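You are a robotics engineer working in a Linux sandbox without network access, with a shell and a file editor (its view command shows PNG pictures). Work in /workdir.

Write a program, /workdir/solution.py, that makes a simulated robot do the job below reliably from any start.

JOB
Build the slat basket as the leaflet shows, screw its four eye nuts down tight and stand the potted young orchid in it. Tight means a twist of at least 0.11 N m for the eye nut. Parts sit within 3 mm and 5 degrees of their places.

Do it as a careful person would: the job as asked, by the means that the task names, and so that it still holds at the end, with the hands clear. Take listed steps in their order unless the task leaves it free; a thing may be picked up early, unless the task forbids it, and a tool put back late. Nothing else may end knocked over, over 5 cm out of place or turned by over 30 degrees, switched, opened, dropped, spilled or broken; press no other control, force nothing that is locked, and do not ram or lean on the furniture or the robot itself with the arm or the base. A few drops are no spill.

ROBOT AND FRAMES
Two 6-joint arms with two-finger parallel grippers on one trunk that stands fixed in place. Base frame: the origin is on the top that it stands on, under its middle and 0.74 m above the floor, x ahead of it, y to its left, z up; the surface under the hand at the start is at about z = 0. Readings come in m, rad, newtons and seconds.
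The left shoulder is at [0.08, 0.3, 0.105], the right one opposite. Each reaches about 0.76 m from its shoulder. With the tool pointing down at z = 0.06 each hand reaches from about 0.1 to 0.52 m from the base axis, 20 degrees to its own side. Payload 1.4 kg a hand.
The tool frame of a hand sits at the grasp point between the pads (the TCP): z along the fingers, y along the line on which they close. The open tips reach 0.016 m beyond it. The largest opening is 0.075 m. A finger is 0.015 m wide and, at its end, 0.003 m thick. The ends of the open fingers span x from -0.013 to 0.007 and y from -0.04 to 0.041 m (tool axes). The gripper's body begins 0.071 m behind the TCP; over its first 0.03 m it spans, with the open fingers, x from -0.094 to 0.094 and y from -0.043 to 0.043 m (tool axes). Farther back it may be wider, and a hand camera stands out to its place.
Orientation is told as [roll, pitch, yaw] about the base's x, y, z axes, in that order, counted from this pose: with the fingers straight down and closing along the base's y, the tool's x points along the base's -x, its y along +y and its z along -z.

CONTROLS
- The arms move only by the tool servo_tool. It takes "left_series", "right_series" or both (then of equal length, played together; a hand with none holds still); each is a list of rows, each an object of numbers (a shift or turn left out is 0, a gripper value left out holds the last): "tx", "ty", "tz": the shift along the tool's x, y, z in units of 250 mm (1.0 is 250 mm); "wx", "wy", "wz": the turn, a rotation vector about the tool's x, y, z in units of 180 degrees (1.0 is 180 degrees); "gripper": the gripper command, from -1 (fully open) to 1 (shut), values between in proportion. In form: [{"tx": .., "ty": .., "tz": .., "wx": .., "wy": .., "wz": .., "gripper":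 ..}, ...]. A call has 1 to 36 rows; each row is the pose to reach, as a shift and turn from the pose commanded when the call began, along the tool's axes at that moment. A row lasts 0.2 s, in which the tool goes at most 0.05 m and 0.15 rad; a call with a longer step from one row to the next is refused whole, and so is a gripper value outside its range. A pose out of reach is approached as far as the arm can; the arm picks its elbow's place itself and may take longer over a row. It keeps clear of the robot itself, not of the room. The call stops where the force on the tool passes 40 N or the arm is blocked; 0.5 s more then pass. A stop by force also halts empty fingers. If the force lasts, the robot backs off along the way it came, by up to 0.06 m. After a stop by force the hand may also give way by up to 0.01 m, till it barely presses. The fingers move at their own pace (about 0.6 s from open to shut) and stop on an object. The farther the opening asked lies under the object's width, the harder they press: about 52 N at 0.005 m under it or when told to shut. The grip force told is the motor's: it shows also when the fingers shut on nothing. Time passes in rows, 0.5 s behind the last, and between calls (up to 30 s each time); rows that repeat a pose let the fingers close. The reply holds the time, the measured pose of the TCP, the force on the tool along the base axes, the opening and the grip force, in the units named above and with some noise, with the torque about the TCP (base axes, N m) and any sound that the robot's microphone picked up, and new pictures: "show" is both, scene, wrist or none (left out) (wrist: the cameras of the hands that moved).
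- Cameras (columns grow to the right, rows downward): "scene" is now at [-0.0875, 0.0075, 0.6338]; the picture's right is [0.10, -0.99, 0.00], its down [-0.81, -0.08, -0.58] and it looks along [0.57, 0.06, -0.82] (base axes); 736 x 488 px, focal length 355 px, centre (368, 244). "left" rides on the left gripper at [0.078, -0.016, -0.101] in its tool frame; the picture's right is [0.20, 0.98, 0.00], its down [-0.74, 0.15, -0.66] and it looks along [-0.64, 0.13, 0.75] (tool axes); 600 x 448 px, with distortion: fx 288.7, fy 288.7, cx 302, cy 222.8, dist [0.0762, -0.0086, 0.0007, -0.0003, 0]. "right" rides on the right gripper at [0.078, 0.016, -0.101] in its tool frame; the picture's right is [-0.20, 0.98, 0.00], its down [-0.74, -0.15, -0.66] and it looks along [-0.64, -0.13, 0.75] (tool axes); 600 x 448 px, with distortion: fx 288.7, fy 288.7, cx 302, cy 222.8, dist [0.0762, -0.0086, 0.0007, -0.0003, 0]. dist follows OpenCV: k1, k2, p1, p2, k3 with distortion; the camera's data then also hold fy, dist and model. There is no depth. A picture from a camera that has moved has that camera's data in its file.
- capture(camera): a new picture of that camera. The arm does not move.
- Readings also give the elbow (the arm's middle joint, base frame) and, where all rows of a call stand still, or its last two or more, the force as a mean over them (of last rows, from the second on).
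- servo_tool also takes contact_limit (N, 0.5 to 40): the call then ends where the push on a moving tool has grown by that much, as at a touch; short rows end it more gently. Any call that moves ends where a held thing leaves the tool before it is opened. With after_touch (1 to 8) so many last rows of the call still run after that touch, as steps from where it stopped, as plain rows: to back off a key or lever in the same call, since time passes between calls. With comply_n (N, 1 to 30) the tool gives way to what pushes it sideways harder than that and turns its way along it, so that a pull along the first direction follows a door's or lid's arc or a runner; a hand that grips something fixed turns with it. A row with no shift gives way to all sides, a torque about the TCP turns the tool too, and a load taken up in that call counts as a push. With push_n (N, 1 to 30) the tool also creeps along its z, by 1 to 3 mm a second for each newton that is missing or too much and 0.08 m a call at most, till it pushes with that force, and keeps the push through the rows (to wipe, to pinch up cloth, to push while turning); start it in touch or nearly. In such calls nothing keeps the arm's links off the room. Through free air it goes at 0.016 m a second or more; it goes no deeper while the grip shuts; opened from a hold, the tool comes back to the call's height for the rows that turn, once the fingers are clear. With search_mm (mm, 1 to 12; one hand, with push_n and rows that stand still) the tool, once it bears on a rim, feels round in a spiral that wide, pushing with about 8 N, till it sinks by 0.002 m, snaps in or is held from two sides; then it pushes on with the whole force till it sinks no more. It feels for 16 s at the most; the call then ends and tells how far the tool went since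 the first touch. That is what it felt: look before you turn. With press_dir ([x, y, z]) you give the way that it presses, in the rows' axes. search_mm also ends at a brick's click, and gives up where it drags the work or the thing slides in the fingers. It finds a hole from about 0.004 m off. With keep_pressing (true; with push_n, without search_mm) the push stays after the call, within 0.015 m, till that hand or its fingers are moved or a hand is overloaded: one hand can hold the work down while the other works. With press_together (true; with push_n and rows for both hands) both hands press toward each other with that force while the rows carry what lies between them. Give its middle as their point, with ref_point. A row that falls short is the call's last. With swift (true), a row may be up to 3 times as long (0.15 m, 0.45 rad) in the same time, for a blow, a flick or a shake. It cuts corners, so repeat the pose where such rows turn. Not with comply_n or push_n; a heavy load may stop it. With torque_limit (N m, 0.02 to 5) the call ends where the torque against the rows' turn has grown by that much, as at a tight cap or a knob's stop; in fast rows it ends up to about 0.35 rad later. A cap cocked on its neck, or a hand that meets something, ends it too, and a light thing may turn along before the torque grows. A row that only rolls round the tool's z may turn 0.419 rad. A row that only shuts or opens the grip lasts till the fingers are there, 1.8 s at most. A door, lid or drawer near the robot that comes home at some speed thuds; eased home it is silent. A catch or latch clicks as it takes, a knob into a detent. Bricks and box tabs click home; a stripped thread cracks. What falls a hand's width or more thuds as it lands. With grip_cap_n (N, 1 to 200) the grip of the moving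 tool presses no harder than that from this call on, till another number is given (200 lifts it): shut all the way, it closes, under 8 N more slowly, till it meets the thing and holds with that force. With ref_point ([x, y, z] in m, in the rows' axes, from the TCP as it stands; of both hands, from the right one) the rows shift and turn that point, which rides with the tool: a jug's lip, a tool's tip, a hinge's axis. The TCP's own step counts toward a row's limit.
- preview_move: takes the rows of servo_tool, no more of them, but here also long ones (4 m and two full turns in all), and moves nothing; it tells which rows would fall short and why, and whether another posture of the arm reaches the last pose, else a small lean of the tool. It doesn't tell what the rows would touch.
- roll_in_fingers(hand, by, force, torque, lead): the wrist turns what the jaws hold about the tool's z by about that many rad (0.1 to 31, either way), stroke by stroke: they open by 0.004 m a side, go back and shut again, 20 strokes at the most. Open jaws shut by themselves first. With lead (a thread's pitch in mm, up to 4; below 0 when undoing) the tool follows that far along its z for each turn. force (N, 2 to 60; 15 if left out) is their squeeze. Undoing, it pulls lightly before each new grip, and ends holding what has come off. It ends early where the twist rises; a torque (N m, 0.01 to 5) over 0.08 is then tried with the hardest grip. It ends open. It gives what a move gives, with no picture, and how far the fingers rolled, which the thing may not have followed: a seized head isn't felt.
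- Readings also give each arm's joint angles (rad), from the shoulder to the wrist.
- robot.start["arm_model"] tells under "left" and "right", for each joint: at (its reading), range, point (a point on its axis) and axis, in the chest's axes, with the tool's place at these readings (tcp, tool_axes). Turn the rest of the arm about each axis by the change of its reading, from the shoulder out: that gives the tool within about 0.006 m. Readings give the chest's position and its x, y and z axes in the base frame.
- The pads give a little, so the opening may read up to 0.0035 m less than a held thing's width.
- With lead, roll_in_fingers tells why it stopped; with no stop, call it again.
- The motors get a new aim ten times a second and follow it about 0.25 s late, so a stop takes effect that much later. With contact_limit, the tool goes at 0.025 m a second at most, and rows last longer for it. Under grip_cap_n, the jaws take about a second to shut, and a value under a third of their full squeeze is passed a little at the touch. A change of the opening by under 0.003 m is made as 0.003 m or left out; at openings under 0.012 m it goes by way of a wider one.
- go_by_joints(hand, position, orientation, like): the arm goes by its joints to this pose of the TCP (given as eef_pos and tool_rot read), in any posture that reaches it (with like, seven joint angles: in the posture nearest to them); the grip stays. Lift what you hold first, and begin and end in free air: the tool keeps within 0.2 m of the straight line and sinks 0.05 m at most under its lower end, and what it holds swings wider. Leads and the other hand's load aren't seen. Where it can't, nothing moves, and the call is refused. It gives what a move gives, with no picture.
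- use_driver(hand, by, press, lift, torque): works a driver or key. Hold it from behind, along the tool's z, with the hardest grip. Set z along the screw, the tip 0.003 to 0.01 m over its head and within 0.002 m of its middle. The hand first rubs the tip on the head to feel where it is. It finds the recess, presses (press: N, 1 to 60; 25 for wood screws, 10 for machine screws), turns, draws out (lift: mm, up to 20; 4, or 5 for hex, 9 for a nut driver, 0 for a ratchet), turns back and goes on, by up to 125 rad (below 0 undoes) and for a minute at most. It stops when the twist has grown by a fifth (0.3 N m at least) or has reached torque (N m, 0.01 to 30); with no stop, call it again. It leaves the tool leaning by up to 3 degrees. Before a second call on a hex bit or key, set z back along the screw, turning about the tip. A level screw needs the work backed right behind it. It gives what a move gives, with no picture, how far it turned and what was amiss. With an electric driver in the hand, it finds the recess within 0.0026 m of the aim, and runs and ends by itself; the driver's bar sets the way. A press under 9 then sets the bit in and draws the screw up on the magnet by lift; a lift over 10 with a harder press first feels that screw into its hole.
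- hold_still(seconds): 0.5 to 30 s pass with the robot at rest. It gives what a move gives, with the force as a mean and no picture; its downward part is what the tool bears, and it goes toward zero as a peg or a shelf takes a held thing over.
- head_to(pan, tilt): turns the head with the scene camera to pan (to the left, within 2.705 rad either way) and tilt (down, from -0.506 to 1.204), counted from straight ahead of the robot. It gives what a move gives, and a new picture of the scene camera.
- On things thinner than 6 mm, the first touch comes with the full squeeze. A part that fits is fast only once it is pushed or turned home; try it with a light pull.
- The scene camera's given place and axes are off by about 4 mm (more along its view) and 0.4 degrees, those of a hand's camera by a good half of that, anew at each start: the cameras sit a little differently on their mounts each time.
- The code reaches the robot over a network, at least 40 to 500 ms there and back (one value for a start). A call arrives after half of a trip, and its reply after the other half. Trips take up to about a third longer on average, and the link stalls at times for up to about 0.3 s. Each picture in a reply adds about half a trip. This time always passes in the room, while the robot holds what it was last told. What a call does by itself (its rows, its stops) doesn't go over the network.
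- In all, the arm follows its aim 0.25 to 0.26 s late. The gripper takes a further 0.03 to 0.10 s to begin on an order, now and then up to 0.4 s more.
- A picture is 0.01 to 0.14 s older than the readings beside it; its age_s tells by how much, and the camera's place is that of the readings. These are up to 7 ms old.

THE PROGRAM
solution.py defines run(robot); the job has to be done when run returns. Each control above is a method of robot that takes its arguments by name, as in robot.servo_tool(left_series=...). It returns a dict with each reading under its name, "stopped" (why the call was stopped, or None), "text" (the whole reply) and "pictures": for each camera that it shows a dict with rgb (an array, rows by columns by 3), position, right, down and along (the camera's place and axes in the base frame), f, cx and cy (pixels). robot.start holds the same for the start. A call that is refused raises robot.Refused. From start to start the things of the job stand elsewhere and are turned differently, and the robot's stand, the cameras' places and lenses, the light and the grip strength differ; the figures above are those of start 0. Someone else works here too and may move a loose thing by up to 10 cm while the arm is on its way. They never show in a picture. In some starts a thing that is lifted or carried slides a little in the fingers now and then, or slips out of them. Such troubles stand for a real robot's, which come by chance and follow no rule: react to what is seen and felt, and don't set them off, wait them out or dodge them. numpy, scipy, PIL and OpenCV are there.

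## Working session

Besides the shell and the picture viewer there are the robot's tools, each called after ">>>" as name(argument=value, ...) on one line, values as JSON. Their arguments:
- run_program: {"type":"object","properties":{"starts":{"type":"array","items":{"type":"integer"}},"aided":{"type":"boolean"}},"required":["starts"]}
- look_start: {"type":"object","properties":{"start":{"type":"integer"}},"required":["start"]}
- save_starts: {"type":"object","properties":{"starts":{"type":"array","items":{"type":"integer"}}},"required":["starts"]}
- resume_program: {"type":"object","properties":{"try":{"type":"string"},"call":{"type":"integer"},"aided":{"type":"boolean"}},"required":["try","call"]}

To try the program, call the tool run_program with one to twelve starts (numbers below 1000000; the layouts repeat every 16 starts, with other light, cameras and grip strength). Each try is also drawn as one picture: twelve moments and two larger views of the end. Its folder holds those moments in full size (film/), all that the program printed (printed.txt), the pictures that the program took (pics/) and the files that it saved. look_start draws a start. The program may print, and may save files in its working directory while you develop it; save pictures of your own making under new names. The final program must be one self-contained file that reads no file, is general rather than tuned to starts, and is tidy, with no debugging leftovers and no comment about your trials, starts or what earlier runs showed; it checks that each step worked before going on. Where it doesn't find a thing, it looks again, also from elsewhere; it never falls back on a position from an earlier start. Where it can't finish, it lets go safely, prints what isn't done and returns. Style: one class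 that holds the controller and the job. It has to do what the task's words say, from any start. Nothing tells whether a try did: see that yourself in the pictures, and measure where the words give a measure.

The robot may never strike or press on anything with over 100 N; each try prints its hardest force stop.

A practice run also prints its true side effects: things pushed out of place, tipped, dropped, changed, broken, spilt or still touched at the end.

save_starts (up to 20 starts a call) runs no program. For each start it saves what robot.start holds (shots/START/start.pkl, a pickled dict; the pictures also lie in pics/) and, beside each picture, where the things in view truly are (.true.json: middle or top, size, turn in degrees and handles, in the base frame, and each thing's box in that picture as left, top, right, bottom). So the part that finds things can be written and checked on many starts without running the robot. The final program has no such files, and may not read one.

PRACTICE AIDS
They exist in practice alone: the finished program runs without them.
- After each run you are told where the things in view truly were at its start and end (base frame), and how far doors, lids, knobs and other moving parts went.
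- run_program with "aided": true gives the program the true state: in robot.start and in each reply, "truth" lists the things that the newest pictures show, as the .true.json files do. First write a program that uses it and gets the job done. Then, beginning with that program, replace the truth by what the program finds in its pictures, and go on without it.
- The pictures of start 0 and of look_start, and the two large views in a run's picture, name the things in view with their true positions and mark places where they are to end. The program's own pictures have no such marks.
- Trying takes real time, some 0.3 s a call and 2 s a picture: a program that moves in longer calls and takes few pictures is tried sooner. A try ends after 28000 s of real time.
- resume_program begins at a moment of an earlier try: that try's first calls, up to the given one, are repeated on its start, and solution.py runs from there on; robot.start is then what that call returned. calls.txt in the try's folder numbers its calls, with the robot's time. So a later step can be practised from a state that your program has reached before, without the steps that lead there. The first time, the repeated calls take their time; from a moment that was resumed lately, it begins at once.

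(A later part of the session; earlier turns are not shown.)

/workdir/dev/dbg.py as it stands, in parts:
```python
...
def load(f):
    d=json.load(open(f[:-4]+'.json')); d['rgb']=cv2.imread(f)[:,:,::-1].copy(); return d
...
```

```bash
cd /workdir; cat src/_head.py src/a_geometry.py
```

```text
"""Build the slat basket, screw its eye nuts down and stand the orchid in it."""
import itertools
from types import SimpleNamespace

import cv2
import numpy as np
from numpy.linalg import inv, norm
from scipy.optimize import least_squares
from scipy.spatial.transform import Rotation

# The kit, in metres.
LENGTH, WIDTH, LAYER = 0.134, 0.016, 0.015
PITCH, ROD_TOP = 0.104, 0.097
RODS = np.array([(-1, -1), (-1, 1), (1, 1), (1, -1)]) * PITCH / 2
COLLAR, COLLAR_HEIGHT = 0.017, 0.0085
EYE_HEIGHT, EYE_RADIUS, EYE_WIRE = 0.0232, 0.0108, 0.0025
NOTHING, PALE, DARK, BRASS, CLAY = range(5)

EYE = np.eye(3)
UP = EYE[2]
DOWN = np.diag([-1.0, 1.0, -1.0])  # the tool pointing down and closing along y
SKIN = 0.0002  # shapes hide what lies this far inside their surface
EDGE_NOISE = 0.6  # pixels

# The hands, in the tool's frame.
HANDS = ('left', 'right')
WIDEST, TIP = 0.075, 0.016
FINGER = np.array([(0.006, 0, 0.0165), (0.006, 0.003, 0.0165), (-0.003, 0, 0.0165), (-0.003, 0.003, 0.0165),
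                   (0.007, 0.006, -0.012), (-0.03, 0, -0.014), (0.007, 0.025, -0.05), (0.007, 0.025, -0.075),
                   (0.007, 0, -0.075), (-0.07, 0, -0.055), (-0.07, 0.025, -0.06), (-0.07, 0, -0.075)])
RAIL = np.array(list(itertools.product((-0.08, 0.007), (-0.05, 0.05), (-0.062, -0.1))))

# How far an arm may be from its readings: joint zeros, sag, camera mount (standard deviations),
# and the play of its joints from one pose to the next.
ERROR_SIZES = np.r_[[0.02] * 3, [0.04] * 3, [0.03] * 4, [0.004] * 3, [0.0016] * 3]
PLAY = np.array([0.0025, 0.001, 0.001, 0.002, 0.002, 0.002])
# ---------------------------------------------------------------- poses

def turn(vector):
    """Rotation matrix (or a stack of them) of a rotation vector."""
    return Rotation.from_rotvec(vector).as_matrix()


def rotvec(matrix):
    return Rotation.from_matrix(matrix).as_rotvec()


def about(axis, angle):
    """Rotation about the x, y or z axis (0, 1, 2); the angle may be an array."""
    angle = np.asarray(angle, float)
    i, j = (axis + 1) % 3, (axis + 2) % 3
    matrix = np.zeros(angle.shape + (3, 3))
    matrix[..., axis, axis] = 1
    matrix[..., i, i] = matrix[..., j, j] = np.cos(angle)
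    matrix[..., j, i] = np.sin(angle)
    matrix[..., i, j] = -np.sin(angle)
    return matrix


def frame(rotation=EYE, origin=(0, 0, 0)):
    """4 x 4 pose (or a stack of them)."""
    rotation, origin = np.asarray(rotation, float), np.asarray(origin, float)
    pose = np.zeros(np.broadcast_shapes(rotation.shape[:-2], origin.shape[:-1]) + (4, 4))
    pose[..., :3, :3], pose[..., :3, 3], pose[..., 3, 3] = rotation, origin, 1
    return pose


def flat(x, y, yaw=0.0, z=0.0):
    return frame(about(2, yaw), (x, y, z))


def yaw_of(pose):
    return np.arctan2(pose[1, 0], pose[0, 0])


def tilt_of(pose):
    return np.arccos(np.clip(pose[2, 2], -1, 1))


def wrap(angle, period=2 * np.pi):
    return (angle + period / 2) % period - period / 2


def unit(vectors):
    return vectors / np.maximum(norm(vectors, axis=-1, keepdims=True), 1e-12)


def place(pose, points):
    """Points given in a frame, in the frame's parent."""
    return np.asarray(points) @ np.swapaxes(pose[..., :3, :3], -1, -2) + (
        pose[..., None, :3, 3] if pose.ndim > 2 else pose[:3, 3])


def nudge(pose, step):
    """The pose turned about its own origin by step[:3] and shifted by step[3:] (base axes)."""
    step = np.asarray(step, float)
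    return frame(turn(step[..., :3]) @ pose[:3, :3], pose[:3, 3] + step[..., 3:])


def offset(pose, target):
    """The step that nudges the pose onto the target."""
    return np.r_[rotvec(target[:3, :3] @ pose[:3, :3].T), target[:3, 3] - pose[:3, 3]]


def raised(pose, height):
    return frame(pose[:3, :3], pose[:3, 3] + height * UP)


def spread(tilt, yaw, side, height):
    """Covariance of a step, from its standard deviations."""
    return np.diag(np.square([tilt, tilt, yaw, side, side, height]))


# ---------------------------------------------------------------- arms

def arm_geometry(start, hand):
    """Link vectors and joint ranges of an arm, with the same signs for both arms."""
    model = start['arm_model'][hand]
    used = [0, 1, 3, 4, 5, 6]
    axes = np.array(model['axis'])[used]
    sign = np.sign([axes[0, 2], 1, 1, 1, axes[4, 0], axes[5, 2]])
    zero = np.array([0, 0, 0, 0, np.pi / 2, 0])
    at = (np.array(model['at'])[used] - zero) * sign
    limits = np.sort((np.array(model['range'])[used] - zero[:, None]) * sign[:, None], axis=1)
    chest = np.array(start['chest position'])
    points = np.array(model['point'])[used] + chest
    wrist = points[5] + axes[5] * np.dot(points[4] - points[5], axes[5])
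    base = points[0] * [1, 1, 0]
    chain = (np.array([points[1], points[2], points[3], wrist]) - base) @ about(2, at[0])
    pitch = np.cumsum(at[1:4])
    links = [chain[0]] + [(chain[i + 1] - chain[i]) @ about(1, pitch[i]) for i in range(3)]
    tool = np.array(model['tool_axes']) @ (np.array(model['tcp']) + chest - wrist)
    return SimpleNamespace(base=base, links=np.array(links) * [1, 0, 1], tool=tool, limits=limits)


def forward(arm, angles):
    """Tool pose and the places of shoulder, elbow, forearm's end and wrist."""
    angles = np.asarray(angles, float)
    swing = about(2, angles[..., 0])
    pitch = np.cumsum(angles[..., 1:4], axis=-1)
    points = [arm.base + swing @ arm.links[0]]
    for i in range(3):
        points.append(points[-1] + swing @ about(1, pitch[..., i]) @ arm.links[i + 1])
    rotation = (swing @ about(1, pitch[..., 2] - np.pi) @ about(0, angles[..., 4])
                @ about(2, angles[..., 5]) @ DOWN)
    return frame(rotation, points[-1] + rotation @ arm.tool), np.stack(points, axis=-2)


def inverse(arm, pose):
    """Joint angles (elbow up) and their least distance from a limit; below 0 out of reach."""
    rotation = pose[..., :3, :3]
    wrist = pose[..., :3, 3] - rotation @ arm.tool - arm.base
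    swing = np.arctan2(wrist[..., 1], wrist[..., 0])
    rest = about(2, -swing) @ rotation @ DOWN
    lean = -np.arcsin(np.clip(rest[..., 1, 2], -1, 1))
    roll = np.arctan2(rest[..., 1, 0], rest[..., 1, 1])
    pitch = np.arctan2(rest[..., 0, 2], rest[..., 2, 2]) + np.pi
    shoulder, upper, fore, last = arm.links[:, 0] + 1j * arm.links[:, 2]
    span = np.hypot(wrist[..., 0], wrist[..., 1]) + 1j * wrist[..., 2] - shoulder - last * np.exp(-1j * pitch)
    cosine = (abs(span) ** 2 - abs(upper) ** 2 - abs(fore) ** 2) / (2 * abs(upper) * abs(fore))
    bend = np.arccos(np.clip(cosine, -1, 1))
    elbow = wrap(bend + np.angle(fore / upper) - np.pi / 2) + np.pi / 2
    lift = -np.angle(span / (upper + fore * np.exp(-1j * elbow)))
    angles = np.stack([swing, lift, elbow, wrap(pitch - lift - elbow), lean, roll], axis=-1)
    margin = np.minimum(angles - arm.limits[:, 0], arm.limits[:, 1] - angles).min(axis=-1)
    return angles, np.where(abs(cosine) < 0.95, margin, -1.0)


def true_angles(arm, angles, errors):
    """Where the joints are when the motors read these angles: zero errors and sag under weight."""
    tool, points = forward(arm, angles)
    hand = tool[..., :3, 3] - tool[..., :3, :3] @ arm.tool * 0.7
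    outward = about(2, angles[..., 0])[..., :, 0]
    levers = np.einsum('...ij,...j->...i', hand[..., None, :] - points[..., :3, :], outward)
    true = angles + errors[:6]
    true[..., 1:4] += errors[6:9] * (levers - [0.3, 0.25, 0.0])
    true[..., 4] -= errors[9] * np.sin(angles[..., 4])
    return true


def camera_pose(arm, angles, errors):
    mount = nudge(arm.mount, errors[10:16])
    return forward(arm, true_angles(arm, angles, errors))[0] @ mount


# ---------------------------------------------------------------- shapes

def solid(boxes=(), drums=(), hoops=(), holes=()):
    """A shape of boxes (middle, half size, colour), upright drums (x, y, bottom, top, radius,
    colour), hoops in the x-z plane (height, radius, wire radius, colour) and painted holes."""
    shape = SimpleNamespace(boxes=[(np.array(c, float), np.array(h, float), k) for c, h, k in boxes],
                            drums=list(drums), hoops=list(hoops))
    edges = [np.zeros((0, 12))]
    for middle, half, _ in shape.boxes:
        for a in range(3):
            b, c = (a + 1) % 3, (a + 2) % 3
            along = np.linspace(-1, 1, max(3, round(half[a] / 0.003))) * (half[a] - 0.003)
            for first, second in itertools.product((EYE[b], -EYE[b]), (EYE[c], -EYE[c])):
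                points = middle + (first + second) * half + along[:, None] * EYE[a]
                edges.append(np.c_[points, np.tile(np.r_[EYE[a], first, second], (len(along), 1))])
    circles = [(x, y, z, r, face * UP, 1) for x, y, low, high, r, _ in drums if r > 0.005
               for z, face in ((low, -1), (high, 1))]
    circles += [(x, y, z, r, face * UP, 0) for x, y, z, r, face in holes]
    for x, y, z, radius, face, wall in circles:
        ring = about(2, np.linspace(0, 2 * np.pi, 12 + int(radius / 0.0006), endpoint=False))
        edges.append(np.c_[[x, y, z] + radius * ring[:, :, 0], ring[:, :, 1],
                           np.tile(face, (len(ring), 1)), ring[:, :, 0] * wall])
    wires = [np.zeros((0, 7))]
    for x, y, low, high, radius, _ in drums:
        heights = np.linspace(low + 0.001, high - 0.001, max(4, round((high - low) / 0.003)))
        wires.append([[x, y, z, 0, 0, 1, radius] for z in heights])
    shape.beads = []
    for height, radius, wire, colour in hoops:
        ring = about(1, np.linspace(0, 2 * np.pi, 40, endpoint=False))
        centres = height * UP + radius * ring[:, :, 0]
        wires.append(np.c_[centres, ring[:, :, 2], np.full(len(ring), wire)])
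        shape.beads.append((centres, wire, colour))
    shape.edges, shape.wires = np.vstack(edges), np.vstack(wires)
    return shape


def cast(shape, eye, points):
    """For the rays from the eye through the points: how far each gets (1 at its point), and the
    colour that it meets."""
    rays = points - eye
    rays = np.where(abs(rays) < 1e-9, 1e-9, rays)
    reach, colours = np.full(len(rays), np.inf), np.full(len(rays), NOTHING)

    def meet(enter, leave, colour):
        nearer = (enter < leave) & (enter > 0) & (enter < reach)
        reach[nearer], colours[nearer] = enter[nearer], colour

    for middle, half, colour in shape.boxes:
        ends = np.array([middle - half + SKIN - eye, middle + half - SKIN - eye])[:, None] / rays
        meet(ends.min(0).max(1), ends.max(0).min(1), colour)
    for x, y, low, high, radius, colour in shape.drums:
        to_axis, square = np.array([x, y]) - eye[:2], (rays[:, :2] ** 2).sum(1)
        nearest = rays[:, :2] @ to_axis / square
        half = np.sqrt(np.maximum(nearest ** 2 - (to_axis @ to_axis - (radius - SKIN) ** 2) / square, 0))
        ends = np.array([[low + SKIN - eye[2]], [high - SKIN - eye[2]]]) / rays[:, 2]
        meet(np.maximum(nearest - half, ends.min(0)), np.minimum(nearest + half, ends.max(0)), colour)
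    for centres, radius, colour in shape.beads:
        square = (rays ** 2).sum(1)[:, None]
        nearest = rays @ (centres - eye).T / square
        half = nearest ** 2 - (((centres - eye) ** 2).sum(1) - (radius - SKIN) ** 2) / square
        meet(np.where(half > 0, nearest - np.sqrt(abs(half)), np.inf).min(1), np.inf, colour)
    return reach, colours


def outline(shape, eye):
    """Points and tangents of the edges and contours that can be seen from the eye."""
    points, tangents, first, second = np.split(shape.edges, 4, axis=1)
    sight = unit(eye - points)
    facing = np.array([(sight * first).sum(1), (sight * second).sum(1)])
    sliver = (facing.min(0) < 0) & (facing.max(0) < 0.15) | (facing.min(0) > 0) & (facing.min(0) < 0.15)
    keep = (facing.max(0) > 0) & ~sliver
    centres, along, radius = shape.wires[:, :3], shape.wires[:, 3:6], shape.wires[:, 6:]
    across = np.cross(along, eye - centres)
    aside = radius / np.maximum(norm(across, axis=1, keepdims=True), radius)
    side, toward = unit(across) * np.sqrt(1 - aside ** 2), np.cross(unit(across), along) * aside
    points = np.vstack([points[keep], centres + radius * (toward + side), centres + radius * (toward - side)])
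    tangents = np.vstack([tangents[keep], along, along])
    seen = cast(shape, eye, points)[0] > 0.998
    return points[seen], tangents[seen]


def slat_shape(colour):
    holes = [(side * PITCH / 2, 0, face * LAYER / 2, 0.003, face) for side in (-1, 1) for face in (-1, 1)]
    return solid([((0, 0, 0), (LENGTH / 2, WIDTH / 2, LAYER / 2), colour)], holes=holes)


def basket_shape(seats=(), nuts=()):
    """The floor with its rods, slats in the given seats and nuts at the given (rod, height)."""
    half = np.array([LENGTH, WIDTH, LAYER]) / 2
    boxes = [((0, i * PITCH / 4, 1.5 * LAYER), half, PALE) for i in range(-2, 3)]
    for layer, side in [(-2, -1), (-2, 1), *seats]:
        boxes.append((seat_pose(layer, side)[:3, 3], half if layer % 2 else half[[1, 0, 2]], layer_colour(layer)))
    drums = [(x, y, 2 * LAYER, ROD_TOP - 0.002, 0.0024, BRASS) for x, y in RODS]
    drums += [(*RODS[rod], z, z + COLLAR_HEIGHT, COLLAR / 2, BRASS) for rod, z in nuts]
    return solid(boxes, drums)


def layer_colour(layer):
    return PALE if layer % 2 else DARK


def seat_pose(layer, side):
    """Where a slat belongs, in the floor's frame; layer 0 lies on the floor's boards."""
    z = (layer + 2.5) * LAYER
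    return flat(0, side * PITCH / 2, 0, z) if layer % 2 else flat(side * PITCH / 2, 0, np.pi / 2, z)


def nut_shape():
    return solid(drums=[(0, 0, 0, COLLAR_HEIGHT, COLLAR / 2, BRASS)],
                 hoops=[(EYE_HEIGHT, EYE_RADIUS, EYE_WIRE, BRASS)], holes=[(0, 0, 0, 0.0026, -1)])
```

```bash
cd /workdir; cat src/b_vision.py src/m_arm.py
```

```text
# ---------------------------------------------------------------- pictures

def picture_pose(picture):
    axes = np.array([picture['right'], picture['down'], picture['along']]).T
    return frame(Rotation.from_matrix(axes).as_matrix(), picture['position'])


def make_view(picture, pose):
    """A picture prepared for matching, with the camera's pose and lens."""
    rgb = np.asarray(picture['rgb'], np.float32)
    return SimpleNamespace(
        pose=pose, focal=np.array([picture['f'], picture.get('fy', picture['f'])]),
        centre=np.array([picture['cx'], picture['cy']]), lens=np.array(picture.get('dist', np.zeros(5)), float),
        rgb=rgb, tones=cv2.GaussianBlur(16 * np.sqrt(rgb), (0, 0), 0.7), colours=colour_maps(rgb),
        open=np.ones(rgb.shape[:2], np.uint8))


def colour_maps(rgb):
    """For each part colour, how well each pixel matches it (0 to 1), judged against the green top."""
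    logs = np.log(cv2.GaussianBlur(rgb, (0, 0), 0.8) + 6)
    red, yellow = logs[..., 0] - logs[..., 1], logs[..., 1] - logs[..., 2]
    top = (red < np.percentile(red, 25)) & (logs[..., 1] > 3.3)
    if top.any():
        red, yellow = red - np.median(red[top]), yellow - np.median(yellow[top])

    def above(values, limit, softness):
        return np.clip((values - limit) / softness + 0.5, 0, 1)

    warm = above(red + 0.6 * yellow, 0.27, 0.1)
    brass = above(yellow - 0.5 * red, 0.25, 0.12) * above(red, 0.1, 0.1)
    ruddy = above(red - yellow, 0.21, 0.1)
    maps = {NOTHING: 1 - warm, PALE: warm * (1 - ruddy) * (1 - brass), DARK: warm * ruddy, BRASS: brass,
            CLAY: above(red, 0.42, 0.1) * above(yellow, 0.12, 0.1) * ruddy}
    return np.stack([maps[k] for k in range(len(maps))]).astype(np.float32)


def project(view, points):
    """Pixels of points given in the base frame; far outside the picture where they are out of view."""
    local = (points - view.pose[:3, 3]) @ view.pose[:3, :3]
    depth = np.maximum(local[..., 2], 1e-3)
    x, y = np.clip(local[..., 0] / depth, -2, 2), np.clip(local[..., 1] / depth, -2, 2)
    k1, k2, p1, p2, k3 = view.lens
    r2 = np.minimum(x * x + y * y, 3)
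    gain = 1 + r2 * (k1 + r2 * (k2 + r2 * k3))
    bent = np.stack([x * gain + 2 * p1 * x * y + p2 * (r2 + 2 * x * x),
                     y * gain + p1 * (r2 + 2 * y * y) + 2 * p2 * x * y], axis=-1)
    return bent * view.focal + view.centre


def sample(image, pixels):
    pixels = pixels.astype(np.float32)
    grid = pixels if pixels.ndim == 3 else pixels[:, None]
    values = cv2.remap(image, grid, None, cv2.INTER_LINEAR, borderMode=cv2.BORDER_CONSTANT)
    return values if pixels.ndim == 3 else values[:, 0]


def cover(view, points, margin):
    """Mark the picture as hidden behind the convex body with these corners."""
    hull = cv2.convexHull(np.round(project(view, points)).astype(np.int32))
    cv2.fillConvexPoly(view.open, hull, 0)
    cv2.polylines(view.open, [hull], True, 0, 2 * margin + 1)


def in_sight(view, points, others=()):
    """Which points lie in the picture and are hidden neither by the robot nor by the other things."""
    pixels = project(view, points)
    height, width = view.open.shape
    seen = (pixels > 4).all(1) & (pixels < [width - 5, height - 5]).all(1) & (points[:, 2] > -0.02)
    seen &= sample(view.open, pixels) > 0
    for shape, pose in others:
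        back = inv(pose)
        eye, local = place(back, view.pose[:3, 3]), place(back, points)
        for shift in 0.0015 * np.vstack([view.pose[:3, :2].T, -view.pose[:3, :2].T]) @ pose[:3, :3]:
            seen &= cast(shape, eye, local + shift)[0] > 1
    return seen


def probes(view, shape, pose, others=()):
    """Points (in the shape's frame) just either side of its edges, with the colour due there."""
    eye = place(inv(pose), view.pose[:3, 3])
    points, tangents = outline(shape, eye)
    reach = np.maximum(0.0018, 1.6 * norm(points - eye, axis=1, keepdims=True) / view.focal[0])
    side = unit(np.cross(tangents, points - eye)) * reach
    points = np.vstack([points + side, points - side])
    points = points[in_sight(view, place(pose, points), others)]
    return points, cast(shape, eye, points)[1]


def colour_match(view, points, colours, poses):
    """For each pose, the mean over the due colours of how well the picture shows them."""
    pixels = project(view, place(poses, points))
    seen = sample(view.open, pixels)
    kinds = [k for k in np.unique(colours) if (colours == k).sum() > 3]
    weights = np.sqrt([(colours == k).sum() for k in kinds])
    scores = [np.where(seen[:, colours == k], sample(view.colours[k], pixels[:, colours == k]), 0.4).mean(1)
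              for k in kinds]
    return weights @ np.array(scores) / weights.sum() if kinds else np.zeros(len(poses))


def rough_poses(view, shape, guess, covariance, others, rng):
    """A few poses near the guess at which the shape's colours match the picture best."""
    points, colours = probes(view, shape, guess, others)
    if len(points) < 20:
        return []
    few = rng.permutation(len(points))[:300]
    points, colours = points[few], colours[few]
    root = np.linalg.cholesky(covariance)

    def merit(draws):
        return colour_match(view, points, colours, nudge(guess, draws @ root.T)) - 0.002 * (draws ** 2).sum(1)

    draws = 1.3 * rng.normal(size=(1200, 6))
    draws = draws[np.argsort(-merit(draws))[:60]]
    spots = project(view, place(nudge(guess, draws @ root.T), points[:20]))
    found, left = [], np.ones(len(draws), bool)
    while left.any() and len(found) < 3:
        best = np.argmax(left)
        left &= norm(spots - spots[best], axis=2).mean(1) > 6
        draw = draws[best]
        for size in (0.5, 0.3, 0.2, 0.1):
            near = draw + size * rng.normal(size=(120, 6)) * (np.arange(120) > 0)[:, None]
            draw = near[np.argmax(merit(near))]
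        found.append(nudge(guess, root @ draw))
    return found


def find_edges(view, pixels, normals, radius):
    """Along each normal, the distance to the clearest colour step nearby and its strength."""
    steps = np.arange(-radius - 1, radius + 1.01, 0.5)
    line = pixels[:, None] + steps[None, :, None] * normals[:, None]
    along = (normals[:, ::-1] * [-1, 1])[:, None]
    profile = sum(sample(view.tones, line + k * along) for k in (-1, 0, 1)) / 3
    slope, steps = norm(profile[:, 2:] - profile[:, :-2], axis=2), steps[1:-1]
    peaks = (slope[:, 1:-1] >= slope[:, :-2]) & (slope[:, 1:-1] >= slope[:, 2:])
    merit = peaks * np.sqrt(slope[:, 1:-1]) * np.exp(-0.5 * (steps[1:-1] / radius) ** 2)
    rows, best = np.arange(len(pixels)), merit.argmax(1) + 1
    before, at, after = slope[rows, best - 1], slope[rows, best], slope[rows, best + 1]
    fine = 0.25 * (before - after) / np.minimum(before - 2 * at + after, -1e-6)
    return steps[best] + np.clip(fine, -0.5, 0.5), at * peaks.any(1)


def refine(view, shape, pose, guess, covariance, others=(), radii=(5, 4, 3, 2, 2, 1.5, 1.5)):
    """Pull the shape's edges onto those of the picture, starting from the pose."""
    prior = inv(covariance)
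    for radius in radii:
        points, tangents = outline(shape, place(inv(pose), view.pose[:3, 3]))
        points, tangents = place(pose, points), tangents @ pose[:3, :3].T
        seen = in_sight(view, points, others) & ((points[:, 2] > 0.004) | (not shape.boxes))
        if seen.sum() < 15:
            return None
        points, tangents = points[seen], tangents[seen]
        pixels = project(view, points)
        slopes = np.stack([project(view, points + 1e-5 * axis) - pixels for axis in EYE], axis=2) / 1e-5
        normals = unit(np.einsum('nij,nj->ni', slopes, tangents)[:, ::-1] * [1, -1])
        gaps, strength = find_edges(view, pixels, normals, radius)
        push = np.einsum('ni,nij->nj', normals, slopes)
        rows = np.c_[np.cross(points - pose[:3, 3], push), push]
        trust = np.clip((strength - 1.5) / 6, 0, 1) / EDGE_NOISE ** 2
        step = np.zeros(6)
        for scale in (radius / 2, radius / 3, radius / 4):
            weights = trust / (1 + ((gaps - rows @ step) / scale) ** 2)
            information = rows.T @ (rows * weights[:, None])
            step = np.linalg.solve(information + prior, rows.T @ (weights * gaps) - prior @ offset(guess, pose))
        pose = nudge(pose, step)
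    shift = offset(guess, pose)
    on_edge = (abs(gaps - rows @ step) < 0.7) & (strength > 2.5)
    colour = colour_match(view, *probes(view, shape, pose, others), pose[None])[0]
    return SimpleNamespace(pose=pose, information=information, count=len(points), edges=on_edge.mean(),
                           colour=colour, surprise=shift @ prior @ shift)


def locate(view, shape, guess, covariance, others=(), rough=True):
    """The best fit of the shape near the guess, or None if the picture doesn't show it there."""
    starts = [guess]
    if rough:
        starts += rough_poses(view, shape, guess, covariance, others, np.random.default_rng(0))
    fits = [refine(view, shape, start, guess, covariance, others) for start in starts]
    fits = [fit for fit in fits if fit and fit.edges > 0.5 and fit.colour > 0.5 and fit.surprise < 60]
    return max(fits, key=lambda fit: fit.edges + fit.colour - 0.002 * fit.surprise, default=None)
class BasketBuilder:
    """Controls both arms and does the job."""

    def __init__(self, robot):
        self.robot = robot
        self.reply = robot.start
        self.arms = {hand: self.describe_arm(hand) for hand in HANDS}
        self.basket = SimpleNamespace(pose=None, seats=[], nuts={}, stand=0)
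        self.stands = []

    # ------------------------------------------------------------ readings and calibration

    def describe_arm(self, hand):
        arm = arm_geometry(self.robot.start, hand)
        arm.aim = self.read_pose(hand)
        arm.mount = inv(arm.aim) @ picture_pose(self.robot.start['pictures'][hand])
        arm.errors, arm.doubt = np.zeros(len(ERROR_SIZES)), np.diag(ERROR_SIZES ** 2)
        arm.sightings, arm.load, arm.rests = [], None, 1
        return arm

    def call(self, control, **arguments):
        self.reply = getattr(self.robot, control)(**arguments)
        return self.reply

    def read_pose(self, hand):
        rotation = Rotation.from_euler('xyz', self.reply[hand + '_tool_rot']).as_matrix() @ DOWN
        return frame(rotation, self.reply[hand + '_eef_pos'])

    def angles(self, hand):
        arm = self.arms[hand]
        return true_angles(arm, inverse(arm, self.read_pose(hand))[0], arm.errors)

    def tool(self, hand):
        """Where the tool is, as far as the calibration tells."""
        return forward(self.arms[hand], self.angles(hand))[0]

    def opening(self, hand):
        return self.reply[hand + '_grip_width']

    def motor_angles(self, hand, angles):
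        """What the motors have to read for the joints to be at these angles."""
        arm = self.arms[hand]
        read = np.array(angles, float)
        for _ in range(3):
            read = read + angles - true_angles(arm, read, arm.errors)
        return read

    def look(self, hand):
        """The hand camera's view, from the last reply if that holds one."""
        if hand not in self.reply.get('pictures', {}):
            self.call('capture', camera=hand)
        arm, picture = self.arms[hand], self.reply['pictures'][hand]
        read = inverse(arm, picture_pose(picture) @ inv(arm.mount))[0]
        view = make_view(picture, camera_pose(arm, read, arm.errors))
        view.hand, view.read = hand, read
        view.tool = forward(arm, true_angles(arm, read, arm.errors))[0]
        for side in (-1, 1):
            finger = (FINGER + [0, self.opening(hand) / 2, 0]) * [1, side, 1]
            cover(view, place(view.tool, finger), 5)
        cover(view, place(view.tool, RAIL), 5)
        return view

    def seen_doubt(self, view, pose):
        """Covariance of where a thing of known pose appears, owing to the arm's errors and play."""
        arm = self.arms[view.hand]
        relative = inv(view.pose) @ pose
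        slopes = np.array([offset(pose, camera_pose(arm, view.read, arm.errors + 1e-4 * one) @ relative)
                           for one in np.eye(len(ERROR_SIZES))]).T / 1e-4
        play = slopes[:, :6] * PLAY
        return slopes @ arm.doubt @ slopes.T + play @ play.T + spread(0.001, 0.001, 0.0002, 0.0002)

    def calibrate(self, view, fit):
        """Take in a sighting of the basket; solve anew for the arm's errors and the basket's pose."""
        arm = self.arms[view.hand]
        doubt, arm.doubt = arm.doubt, 0 * arm.doubt
        noise = self.seen_doubt(view, fit.pose) + inv(fit.information + inv(spread(0.1, 0.1, 0.1, 0.1)))
        arm.doubt = doubt
        arm.sightings.append(SimpleNamespace(read=view.read, seen=inv(view.pose) @ fit.pose, stand=self.basket.stand,
                                             weight=np.linalg.cholesky(inv(noise)).T))
        stands = sorted({sighting.stand for sighting in arm.sightings})
        which = [stands.index(sighting.stand) for sighting in arm.sightings]
        read, seen, weight = (np.array([getattr(sighting, name) for sighting in arm.sightings])
                              for name in ('read', 'seen', 'weight'))
        guesses, sizes = (np.array([self.stands[stand][k] for stand in stands]).ravel() for k in (0, 1))
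        guesses, sizes = np.r_[0 * ERROR_SIZES, guesses], np.r_[ERROR_SIZES, sizes]
        count = len(ERROR_SIZES)

        def misfit(scaled):
            values = guesses + sizes * scaled
            poses = camera_pose(arm, read, values[:count]) @ seen
            due = values[count:].reshape(-1, 3)[which]
            steps = np.c_[rotvec(poses[:, :3, :3] @ about(2, -due[:, 2])), poses[:, :3, 3] - due * [1, 1, 0]]
            steps = np.einsum('nij,nj->ni', weight, steps)
            return np.r_[(steps / (1 + (steps ** 2).sum(1, keepdims=True) / 30) ** 0.25).ravel(), scaled]

        first = np.r_[arm.errors / ERROR_SIZES, np.zeros(len(sizes) - count)]
        result = least_squares(misfit, first, max_nfev=25)
        values = guesses + sizes * result.x
        arm.errors = values[:count]
        arm.doubt = (inv(result.jac.T @ result.jac) * np.outer(sizes, sizes))[:count, :count]
        self.basket.pose = flat(*values[count:].reshape(-1, 3)[which[-1]])

    def basket_stands_at(self, pose, side, yaw):
        """Note a new place of the basket, known to within these errors."""
        self.basket.pose = flat(*pose[:2, 3], yaw_of(pose))
        self.basket.stand = len(self.stands)
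        self.stands.append(([*pose[:2, 3], yaw_of(pose)], [side, side, yaw]))

    # ------------------------------------------------------------ moving

    def servo(self, hand, poses, opening=None, look=False, free=False, **options):
        """Play these poses (as the motors read them), one a row. True if nothing stopped the arm."""
        arm = self.arms[hand]
        for begin in range(0, len(poses), 36):
            part = poses[begin:begin + 36]
            rows = []
            for step in inv(arm.aim) @ np.array(part):
                values = np.r_[step[:3, 3] / 0.25, rotvec(step[:3, :3]) / np.pi]
                rows.append(dict(zip(('tx', 'ty', 'tz', 'wx', 'wy', 'wz'), values.tolist())))
                if opening is not None:
                    rows[-1]['gripper'] = float(np.clip(1 - 2 * opening / WIDEST, -1, 1))
            show = 'wrist' if look and begin + 36 >= len(poses) else 'none'
            reply = self.call('servo_tool', **{hand + '_series': rows}, show=show, **options)
            if reply['stopped'] or 'out of reach' in reply['text']:
                arm.aim, arm.rests = self.read_pose(hand), 0
                return False
            arm.aim = part[-1]
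        if free:
            arm.rests += 1
            arm.aim = nudge(arm.aim, offset(arm.aim, self.read_pose(hand)) / min(arm.rests, 12))
        return True

    def rows_along(self, hand, angles, pace):
        """Rows through these joint angles, spaced by the pace (1 is the fastest)."""
        arm = self.arms[hand]
        read = np.vstack([inverse(arm, arm.aim)[0], self.motor_angles(hand, angles)[1:]])
        fine = np.vstack([np.linspace(a, b, 20, endpoint=False) for a, b in zip(read, read[1:])] + [read[-1:]])
        poses = forward(arm, fine)[0]
        turns = norm(rotvec(poses[1:, :3, :3] @ np.swapaxes(poses[:-1, :3, :3], 1, 2)), axis=1)
        effort = np.maximum(norm(np.diff(poses[:, :3, 3], axis=0), axis=1) / 0.045, turns / 0.135)
        effort = np.r_[0, np.cumsum(effort / pace + 1e-9)]
        marks = np.linspace(0, effort[-1], int(effort[-1]) + 2)[1:]
        return list(forward(arm, np.array([np.interp(marks, effort, joint) for joint in fine.T]).T)[0])

    def line(self, hand, goal, start=None):
        """Joint angles along the straight way to a pose, and their least distance from a limit."""
        start = self.tool(hand) if start is None else start
        step = offset(start, goal)
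        count = 2 + int(max(norm(step[:3]) / 0.1, norm(step[3:]) / 0.01))
        angles, margins = inverse(self.arms[hand], nudge(start, np.linspace(0, 1, count)[:, None] * step))
        return angles, margins[1:].min()

    def move(self, hand, goal, pace=0.5, wait=0, **options):
        """Go straight to a pose."""
        rows = self.rows_along(hand, self.line(hand, goal)[0], pace)
        return self.servo(hand, rows + rows[-1:] * wait, **options)
```

```bash
cd /workdir; cat dev/exp.py dev/dbg.py dev/build.py solution.py
```

```text
from dbg import *
import time, sys
def watchdog(sec):
    import threading, os, signal
    def boom(*a): raise TimeoutError('watchdog')
    try: signal.signal(signal.SIGALRM,boom); signal.alarm(int(sec))
    except Exception as e: print('no alarm',e)
    def kill():
        time.sleep(sec+20); print('watchdog kill'); sys.stdout.flush(); os._exit(3)
    threading.Thread(target=kill,daemon=True).start()
def down(x,y,z,yaw=0,tilt=0): return frame(about(2,yaw)@about(1,-tilt)@DOWN,(x,y,z))
class X(BasketBuilder):
    n=0
    def call(self,control,**kw):
        r=super().call(control,**kw); self.n+=1
        if r.get('truth'): self.truth=r['truth']
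        with open('log.pkl','ab') as f: pickle.dump((self.n,control,{k:v for k,v in kw.items() if 'series' not in k},r),f)
        return r
    def say(s,h,tag=''):
        L=s.reply; std=('time_s','left_','right_','chest','head pan')
        ex=[l for l in L['text'].split('\n') if not l.startswith(std) and 'joints allow' not in l]
        e=offset(s.arms[h].aim,s.read_pose(h))
        print(s.n,tag,'tool',(s.tool(h)[:3,3]*1000).round(1),'err',np.degrees(e[:3]).round(1),(e[3:]*1000).round(1),'F',L[h+'_force'],'T',L[h+'_wrist_torque'],'w',L[h+'_grip_width'],L[h+'_gripper_force'],'t',L['time_s'],ex or '')
    def tr(s,name): return [(t['centre'],t['yaw'],t['tilt'],{k:v for k,v in t.items() if k not in('name','centre','yaw','tilt','size','foot_top_z')}) for t in s.truth if name in t['name']]
    def dump(s,name): pickle.dump({k:v for k,v in s.__dict__.items() if k not in('robot','reply')},open(name,'wb'))
    @classmethod
    def resume(cls,robot,name):
        s=cls.__new__(cls); s.__dict__.update(pickle.load(open(name,'rb'))); s.robot=robot; s.reply=robot.start; return s
def readlog(f):
    out=[]
    with open(f,'rb') as g:
        for _ in range(100000):
            try: out.append(pickle.load(g))
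            except EOFError: break
    return out
def quickcal(s,h):
    arm=s.arms[h]; t=[t for t in s.robot.start['truth'] if 'floor' in t['name']][0]
    if s.basket.pose is None: s.basket_stands_at(flat(*t['centre'][:2],np.radians(t['yaw'])),0.002,0.02)
    B=s.basket.pose; bs=basket_shape(); az=np.arctan2(*(B[:2,3]-arm.base[:2])[::-1])
    for yaw,tilt,back,z in[(0,0.2,-0.03,0.16),(1.2,0.0,-0.02,0.14),(0,0.6,0.02,0.15),(-1.2,0.0,-0.02,0.14),(0,0,-0.02,0.14)]:
        g=down(B[0,3]-back*np.cos(az+yaw),B[1,3]-back*np.sin(az+yaw),z,az+yaw,tilt)
        if inverse(arm,g)[1]<0.03: continue
        s.move(h,g,pace=1,look=True,opening=0.075,free=True)
        v=s.look(h); fit=locate(v,bs,s.basket.pose,s.seen_doubt(v,B)+spread(0,0.02,0.004,0))
        if fit: s.calibrate(v,fit)
def best(arm,poses): return max(poses,key=lambda g:inverse(arm,g)[1]-0.1*abs(inverse(arm,g)[0][5]))
def pr(tag,e): print('   ',tag,np.degrees(e[:3]).round(2),(e[3:]*1000).round(2))
def pickslat(s,h,t):
    arm=s.arms[h]; sh=slat_shape(DARK if 'dark' in t['name'] else PALE); S=flat(*t['centre'][:2],np.radians(t['yaw']),0.0075)
    rel=frame(DOWN,(0.002,0,0.0115))
    S=max([S,S@flat(0,0,np.pi)],key=lambda S:-abs(inverse(arm,S@rel)[0][5]))
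    s.move(h,raised(S@rel,0.105),pace=1,opening=0.04,free=True)
    for z in(0.04,):
        s.move(h,raised(S@rel,z),pace=0.7,look=True,free=True); v=s.look(h)
        fit=locate(v,sh,S,s.seen_doubt(v,S)+spread(0.002,0.03,0.004,0.001)); print(show(fit)); pr('slat',offset(S,fit.pose)); S=fit.pose
    s.move(h,S@rel,pace=0.3,wait=1); s.say(h,'down')
    s.servo(h,[arm.aim]*4,opening=0); s.say(h,'shut')
    held=inv(s.tool(h))@S
    s.move(h,raised(S@rel,0.105),pace=0.6,look=True,free=True); s.say(h,'up'); v=s.look(h)
    fit=locate(v,sh,v.tool@held,spread(0.03,0.03,0.002,0.002),rough=False); print(show(fit)); held=inv(v.tool)@fit.pose; pr('held',offset(inv(rel),held))
    cv2.imwrite('held%d.png'%s.n,draw(v,[(sh,fit.pose)]))
    return sh,held
def placeslat(s,h,sh,held,layer,side,err=(0,0,0)):
    arm=s.arms[h]; B=s.basket.pose; bs=basket_shape(s.basket.seats)
    seat=max([seat_pose(layer,side),seat_pose(layer,side)@flat(0,0,np.pi)],key=lambda S:-abs(inverse(arm,B@S@inv(held))[0][5]))
    over=lambda z: flat(*err)@frame(seat[:3,:3],(*seat[:2,3],z+0.0075))
    s.move(h,B@over(0.108)@inv(held),pace=1,free=True)
    for k in range(2):
        s.move(h,B@over(0.101)@inv(held),pace=0.3,look=True,wait=1); s.say(h,'over'); v=s.look(h)
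        f=locate(v,sh,v.tool@held,spread(0.01,0.01,0.001,0.001),rough=False); pr('held '+show(f),offset(v.tool@held,f.pose)); held=inv(v.tool)@f.pose
        g=locate(v,bs,B,s.seen_doubt(v,B)+spread(0,0.005,0.001,0),others=[(sh,f.pose)],rough=False); pr('basket '+show(g),offset(B,g.pose)); B=g.pose
        print('    holes off',(place(inv(B)@f.pose,[[-0.052,0,-0.0075],[0.052,0,-0.0075]])-place(seat,[[-0.052,0,0],[0.052,0,0]])*[1,1,0]).round(4).ravel()*1000)
    cv2.imwrite('over%d.png'%s.n,draw(v,[(sh,f.pose),(bs,B)]))
    ok=s.move(h,B@over(0.088)@inv(held),pace=0.05,contact_limit=8); s.say(h,'on')
    ok=s.move(h,B@over(seat[2,3]-0.0075+0.002)@inv(held),pace=0.2,contact_limit=10,look=True); s.say(h,'down')
    s.servo(h,[arm.aim]*3,opening=0.03); s.say(h,'open')
    s.move(h,B@over(0.115)@inv(held),pace=0.6,look=True); s.say(h,'up'); print(s.tr('floor'),[t for t in s.tr(' slat') if t[0][2]>0.02])
    s.basket.seats.append((layer,side))
def quiet(): sys.stdout=open('out.txt','w',buffering=1)
def lying(x,y,yaw): return flat(x,y,yaw,0.006)@frame(about(0,np.radians(103)))@frame(EYE,(0,0,-0.0185))
NUT=nut_shape()
def seenut(s,h,t):
    arm=s.arms[h]; N=lying(*t['centre'][:2],np.radians(t['yaw']))
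    def grasp(N,k): 
        c=place(N,[0,0,EYE_HEIGHT]); return down(*c,yaw_of(N)+k*np.pi/2)
    k=max((1,-1),key=lambda k:-abs(inverse(arm,grasp(N,k))[0][5]))
    s.move(h,raised(grasp(N,k),0.125),pace=1,opening=0.05,free=True)
    s.move(h,raised(grasp(N,k),0.04),pace=0.7,look=True,free=True); v=s.look(h)
    fit=locate(v,NUT,N,s.seen_doubt(v,N)+spread(0.01,0.05,0.004,0.001)); pr('nut '+show(fit),offset(N,fit.pose))
    return fit.pose,grasp(fit.pose,k)
from core import *
import json, pickle
np.set_printoptions(suppress=True,linewidth=170,precision=4)
def load(f):
    d=json.load(open(f[:-4]+'.json')); d['rgb']=cv2.imread(f)[:,:,::-1].copy(); return d
def draw(view,items,scale=2,box=None,text=None):
    im=cv2.resize(np.clip(view.rgb[:,:,::-1],0,255).astype(np.uint8),None,fx=scale,fy=scale,interpolation=cv2.INTER_CUBIC)
    cs,_=cv2.findContours(cv2.resize(view.open,None,fx=scale,fy=scale,interpolation=cv2.INTER_NEAREST),cv2.RETR_LIST,cv2.CHAIN_APPROX_SIMPLE); cv2.drawContours(im,cs,-1,(255,128,0),1)
    for k,(shape,pose) in enumerate(items):
        P=place(pose,outline(shape,place(inv(pose),view.pose[:3,3]))[0])
        if len(P)==0: continue
        P=P[in_sight(view,P)] 
        for u in project(view,P): cv2.circle(im,tuple(np.round((u+0.5)*scale-0.5).astype(int)),1,[(255,0,255),(255,255,0),(0,0,255)][k%3],-1)
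    if box is not None:
        x,y,w,h=[int(v*scale) for v in box]; im=cv2.copyMakeBorder(im,h,h,w,w,0)[y+h:y+2*h,x+w:x+2*w].copy()
    if text: cv2.putText(im,text,(4,14),0,0.45,(0,255,255),1)
    return im
def grid(ims,cols,out='/workdir/tmp/o.png'):
    H=max(i.shape[0] for i in ims); W=max(i.shape[1] for i in ims); M=np.zeros(((len(ims)+cols-1)//cols*H,cols*W,3),np.uint8)
    for k,i in enumerate(ims): M[k//cols*H:k//cols*H+i.shape[0],k%cols*W:k%cols*W+i.shape[1]]=i
    cv2.imwrite(out,M)
def show(fit): return 'none' if fit is None else 'n%d e%.2f c%.2f s%.1f'%(fit.count,fit.edges,fit.colour,fit.surprise)
import glob,sys
def build(out='/workdir/dev/core.py'):
    fs=['/workdir/src/_head.py']+sorted(glob.glob('/workdir/src/[a-z]*.py'))
    txt=''
    for f in fs:
        t=open(f).read().rstrip('\n')+'\n'
        txt+=('' if not txt else '\n' if t.startswith('    ') else '\n\n')+t
    open(out,'w').write(txt)
if __name__=='__main__': build(*sys.argv[1:])
import sys; sys.path.insert(0,'/workdir/dev')
from exp import *
def run(robot):
    watchdog(500); quiet()
    s=X.resume(robot,'/workdir/runs/009_start9/state53.pkl'); h='left'; arm=s.arms[h]
    T=json.load(open('/workdir/shots/9/pics/000_scene.true.json'))['things']
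    def near(x,y): return min(T,key=lambda t:np.hypot(t['centre'][0]-x,t['centre'][1]-y))
    for xy,layer,side in[((0.222,0.396),2,1),((0.222,0.302),2,-1),((0.163,0.153),3,1),((0.14,-0.033),3,-1)]:
        sh,held=pickslat(s,h,near(*xy)); placeslat(s,h,sh,held,layer,side); s.dump('state%d.pkl'%s.n)
    N,G=seenut(s,h,near(0.172,0.04)); s.dump('state%d.pkl'%s.n)
    G=G@frame(EYE,(-0.001,0,-0.013))
    s.move(h,G,pace=0.2,wait=1); s.say(h,'down')
    s.servo(h,[arm.aim]*8,opening=0,grip_cap_n=3,look=True); s.say(h,'shut'); print(s.tr('nut'))
    s.move(h,raised(G,0.04),pace=0.3,look=True,wait=3); s.say(h,'up'); print(s.tr('nut'))
    s.servo(h,[arm.aim]*8,opening=0,grip_cap_n=1,look=True); s.say(h,'1N'); print(s.tr('nut'))
```

```bash
cd /workdir; cat runs/010_start9/out.txt | cut -c1-400 | head -60; python3 -c "
import json
for t in json.load(open('shots/9/pics/000_scene.true.json'))['things']: print({k:v for k,v in t.items() if k!='box'})
"; cat tmp/mont.py
```

```text
n59 e0.97 c0.95 s1.3
    slat [ 0.01  0.07 -1.07] [3.79 1.02 0.07]
56 down tool [227.6 397.6  20.4] err [-0.2  0.1  0.1] [-0.1  0.9  1.4] F [0.2, 0.4, -0.1] T [0.01, 0.05, -0.01] w 0.04 0.0 t 126.0 
57 shut tool [227.2 397.3  19.7] err [0.1 0.2 0. ] [-0.5  0.6  0.6] F [-0.2, 0.5, -0.1] T [0.0, -0.03, -0.01] w 0.0151 53.1 t 128.1 
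58 up tool [226.8 396.4 122.8] err [0.1 0.3 0. ] [-0.7 -0.2 -1. ] F [0.6, 0.4, -1.0] T [0.03, 0.03, -0.01] w 0.0151 52.7 t 129.7 
n33 e0.97 c0.88 s0.8
    held [ 0.27  0.59 -0.17] [-0.21 -0.55 -0.74]
60 over tool [325.9 113.4 120.1] err [-0.2  0.3 -0.1] [0.8 2.8 0.9] F [1.2, 0.2, 1.2] T [-0.02, -0.01, -0.03] w 0.0151 52.9 t 133.6 
    held n33 e0.91 c0.66 s0.1 [-0.05  0.1   0.  ] [0.   0.01 0.11]
    basket n308 e0.88 c0.89 s2.8 [-0.1   0.02 -0.87] [-0.56 -2.33 -0.12]
    holes off [ -4.3   2.3 102.6  -5.5   2.3 101.9]
61 over tool [324.6 110.8 120.3] err [ 0.1 -0.  -0. ] [0.9 2.5 1.1] F [-1.7, 0.8, 0.1] T [0.01, 0.0, 0.01] w 0.0151 52.8 t 135.3 
    held n33 e0.82 c0.61 s0.1 [-0.04  0.07  0.03] [-0.13 -0.07  0.18]
    basket n314 e0.87 c0.89 s0.4 [-0.02 -0.02  0.04] [ 0.23  0.43 -0.25]
    holes off [ -2.    0.7 102.8  -1.9   0.7 102.6]
62 on tool [324.2 110.8 117. ] err [0. 0. 0.] [0. 0. 0.] F [-0.6, 1.1, -0.3] T [-0.01, 0.04, -0.01] w 0.0151 52.6 t 137.5 ["stopped in row 4 (left hand): the force on the tool changed by as much as was asked; the commanded pose now lies on the row's line, as far along as the tool got"]
63 down tool [323.9 110.7 116.5] err [0. 0. 0.] [0. 0. 0.] F [-1.1, 0.7, 0.1] T [0.0, 0.0, -0.01] w 0.0149 53.2 t 138.9 ["stopped in row 2 (left hand): the force on the tool changed by as much as was asked; the commanded pose now lies on the row's line, as far along as the tool got"]
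64 open tool [324.8 110.7 115.9] err [ 0.3  0.1 -0. ] [ 0.9  0.  -0.6] F [-0.3, -0.1, -0.1] T [0.01, -0.03, 0.0] w 0.03 0.0 t 140.9 
65 up tool [325.3 108.3 132.9] err [ 0.1 -0.  -0.1] [ 1.3 -0.6  0.1] F [-0.6, 0.6, -1.5] T [-0.01, -0.01, -0.01] w 0.03 0.0 t 142.0 
[([0.318, 0.16, 0.049], -87.0, 0, {})] [([0.321, 0.119, 0.068], 3.0, 90, {}), ([0.266, 0.157, 0.053], -87.0, 0, {}), ([0.321, 0.109, 0.038], 3.0, 0, {}), ([0.316, 0.212, 0.038], 3.0, 0, {}), ([0.369, 0.163, 0.053], 93.0, 0, {})]
n61 e1.00 c0.95 s8.6
    slat [ 0.08  0.11 -1.37] [ 5.16 10.21 -0.17]
68 down tool [228.4 311.8  21. ] err [-0.1  0.3 -0. ] [-0.6  0.3  2.2] F [-0.3, 0.1, 0.9] T [0.0, 0.03, 0.0] w 0.04 0.0 t 148.0 
69 shut tool [228.4 311.7  21. ] err [-0.1  0.3 -0. ] [-0.6  0.2  2.2] F [-0.3, -0.5, -0.8] T [0.02, 0.0, 0.0] w 0.0 41.3 t 150.1 
70 up tool [229.6 312.3 124.6] err [-0.1  0.2 -0. ] [0.4 0.6 0.5] F [-1.4, 0.0, 0.1] T [0.04, -0.03, -0.06] w 0.0 41.0 t 151.9 
none
{'name': 'slat basket floor', 'centre': [0.318, 0.162, 0.049], 'size': [0.134, 0.134, 0.097], 'yaw': -86.0, 'tilt': 0, 'foot_top_z': [0.0, 0.097]}
{'name': 'dark slat', 'centre': [0.222, 0.396, 0.008], 'size': [0.134, 0.016, 0.015], 'yaw': -9.0, 'tilt': 0, 'foot_top_z': [0.0, 0.015]}
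{'name': 'dark slat', 'centre': [0.222, 0.302, 0.008], 'size': [0.134, 0.016, 0.015], 'yaw': 159.0, 'tilt': 0, 'foot_top_z': [0.0, 0.015]}
{'name': 'pale slat', 'centre': [0.315, -0.005, 0.008], 'size': [0.134, 0.016, 0.015], 'yaw': -56.0, 'tilt': 0, 'foot_top_z': [0.0, 0.015]}
{'name': 'pale slat', 'centre': [0.163, 0.153, 0.008], 'size': [0.134, 0.016, 0.015], 'yaw': 17.0, 'tilt': 0, 'foot_top_z': [0.0, 0.015]}
{'name': 'dark slat', 'centre': [0.463, 0.366, 0.008], 'size': [0.134, 0.016, 0.015], 'yaw': 82.0, 'tilt': 0, 'foot_top_z': [0.0, 0.015]}
{'name': 'dark slat', 'centre': [0.236, 0.49, 0.008], 'size': [0.134, 0.016, 0.015], 'yaw': 13.0, 'tilt': 0, 'foot_top_z': [0.0, 0.015]}
{'name': 'pale slat', 'centre': [0.372, 0.312, 0.008], 'size': [0.134, 0.016, 0.015], 'yaw': -123.0, 'tilt': 0, 'foot_top_z': [0.0, 0.015]}
{'name': 'pale slat', 'centre': [0.14, -0.033, 0.008], 'size': [0.134, 0.016, 0.015], 'yaw': 156.0, 'tilt': 0, 'foot_top_z': [0.0, 0.015]}
{'name': 'potted young orchid', 'centre': [0.366, -0.266, 0.06], 'size': [0.054, 0.054, 0.12], 'yaw': -27.0, 'tilt': 0, 'foot_top_z': [0.0, 0.12]}
{'name': 'eye nut', 'centre': [0.455, 0.134, 0.006], 'size': [0.028, 0.017, 0.037], 'yaw': 154.0, 'tilt': 103, 'foot_top_z': [-0.006, 0.018]}
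{'name': 'eye nut', 'centre': [0.177, 0.229, 0.006], 'size': [0.028, 0.017, 0.037], 'yaw': -105.0, 'tilt': 103, 'foot_top_z': [-0.006, 0.018]}
{'name': 'eye nut', 'centre': [0.431, -0.125, 0.006], 'size': [0.028, 0.017, 0.037], 'yaw': -80.0, 'tilt': 103, 'foot_top_z': [-0.006, 0.018]}
{'name': 'eye nut', 'centre': [0.172, 0.04, 0.006], 'size': [0.028, 0.017, 0.037], 'yaw': -5.0, 'tilt': 103, 'foot_top_z': [-0.006, 0.018]}
{'name': 'slat basket leaflet', 'centre': [0.597, 0.113, 0.133], 'size': [0.42, 0.193, 0.265], 'yaw': -91.0, 'tilt': 0, 'foot_top_z': [0.0, 0.265]}
{'name': 'blue mister', 'centre': [0.403, 0.562, 0.042], 'size': [0.016, 0.016, 0.071], 'yaw': -90.0, 'tilt': 0, 'foot_top_z': [0.006, 0.077]}
import sys, cv2, numpy as np
# usage: mont.py out cols scale files...
out,cols,sc=sys.argv[1],int(sys.argv[2]),float(sys.argv[3])
ims=[]
for f in sys.argv[4:]:
    im=cv2.imread(f); im=cv2.resize(im,None,fx=sc,fy=sc,interpolation=cv2.INTER_CUBIC if sc>1 else cv2.INTER_AREA)
    cv2.putText(im,f.split('/')[-1][:-4],(5,15),0,0.5,(0,255,255),1); ims.append(im)
H=max(i.shape[0] for i in ims); W=max(i.shape[1] for i in ims)
rows=(len(ims)+cols-1)//cols
M=np.zeros((rows*H,cols*W,3),np.uint8)
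for k,i in enumerate(ims): M[k//cols*H:k//cols*H+i.shape[0],k%cols*W:k%cols*W+i.shape[1]]=i
cv2.imwrite(out,M)
```

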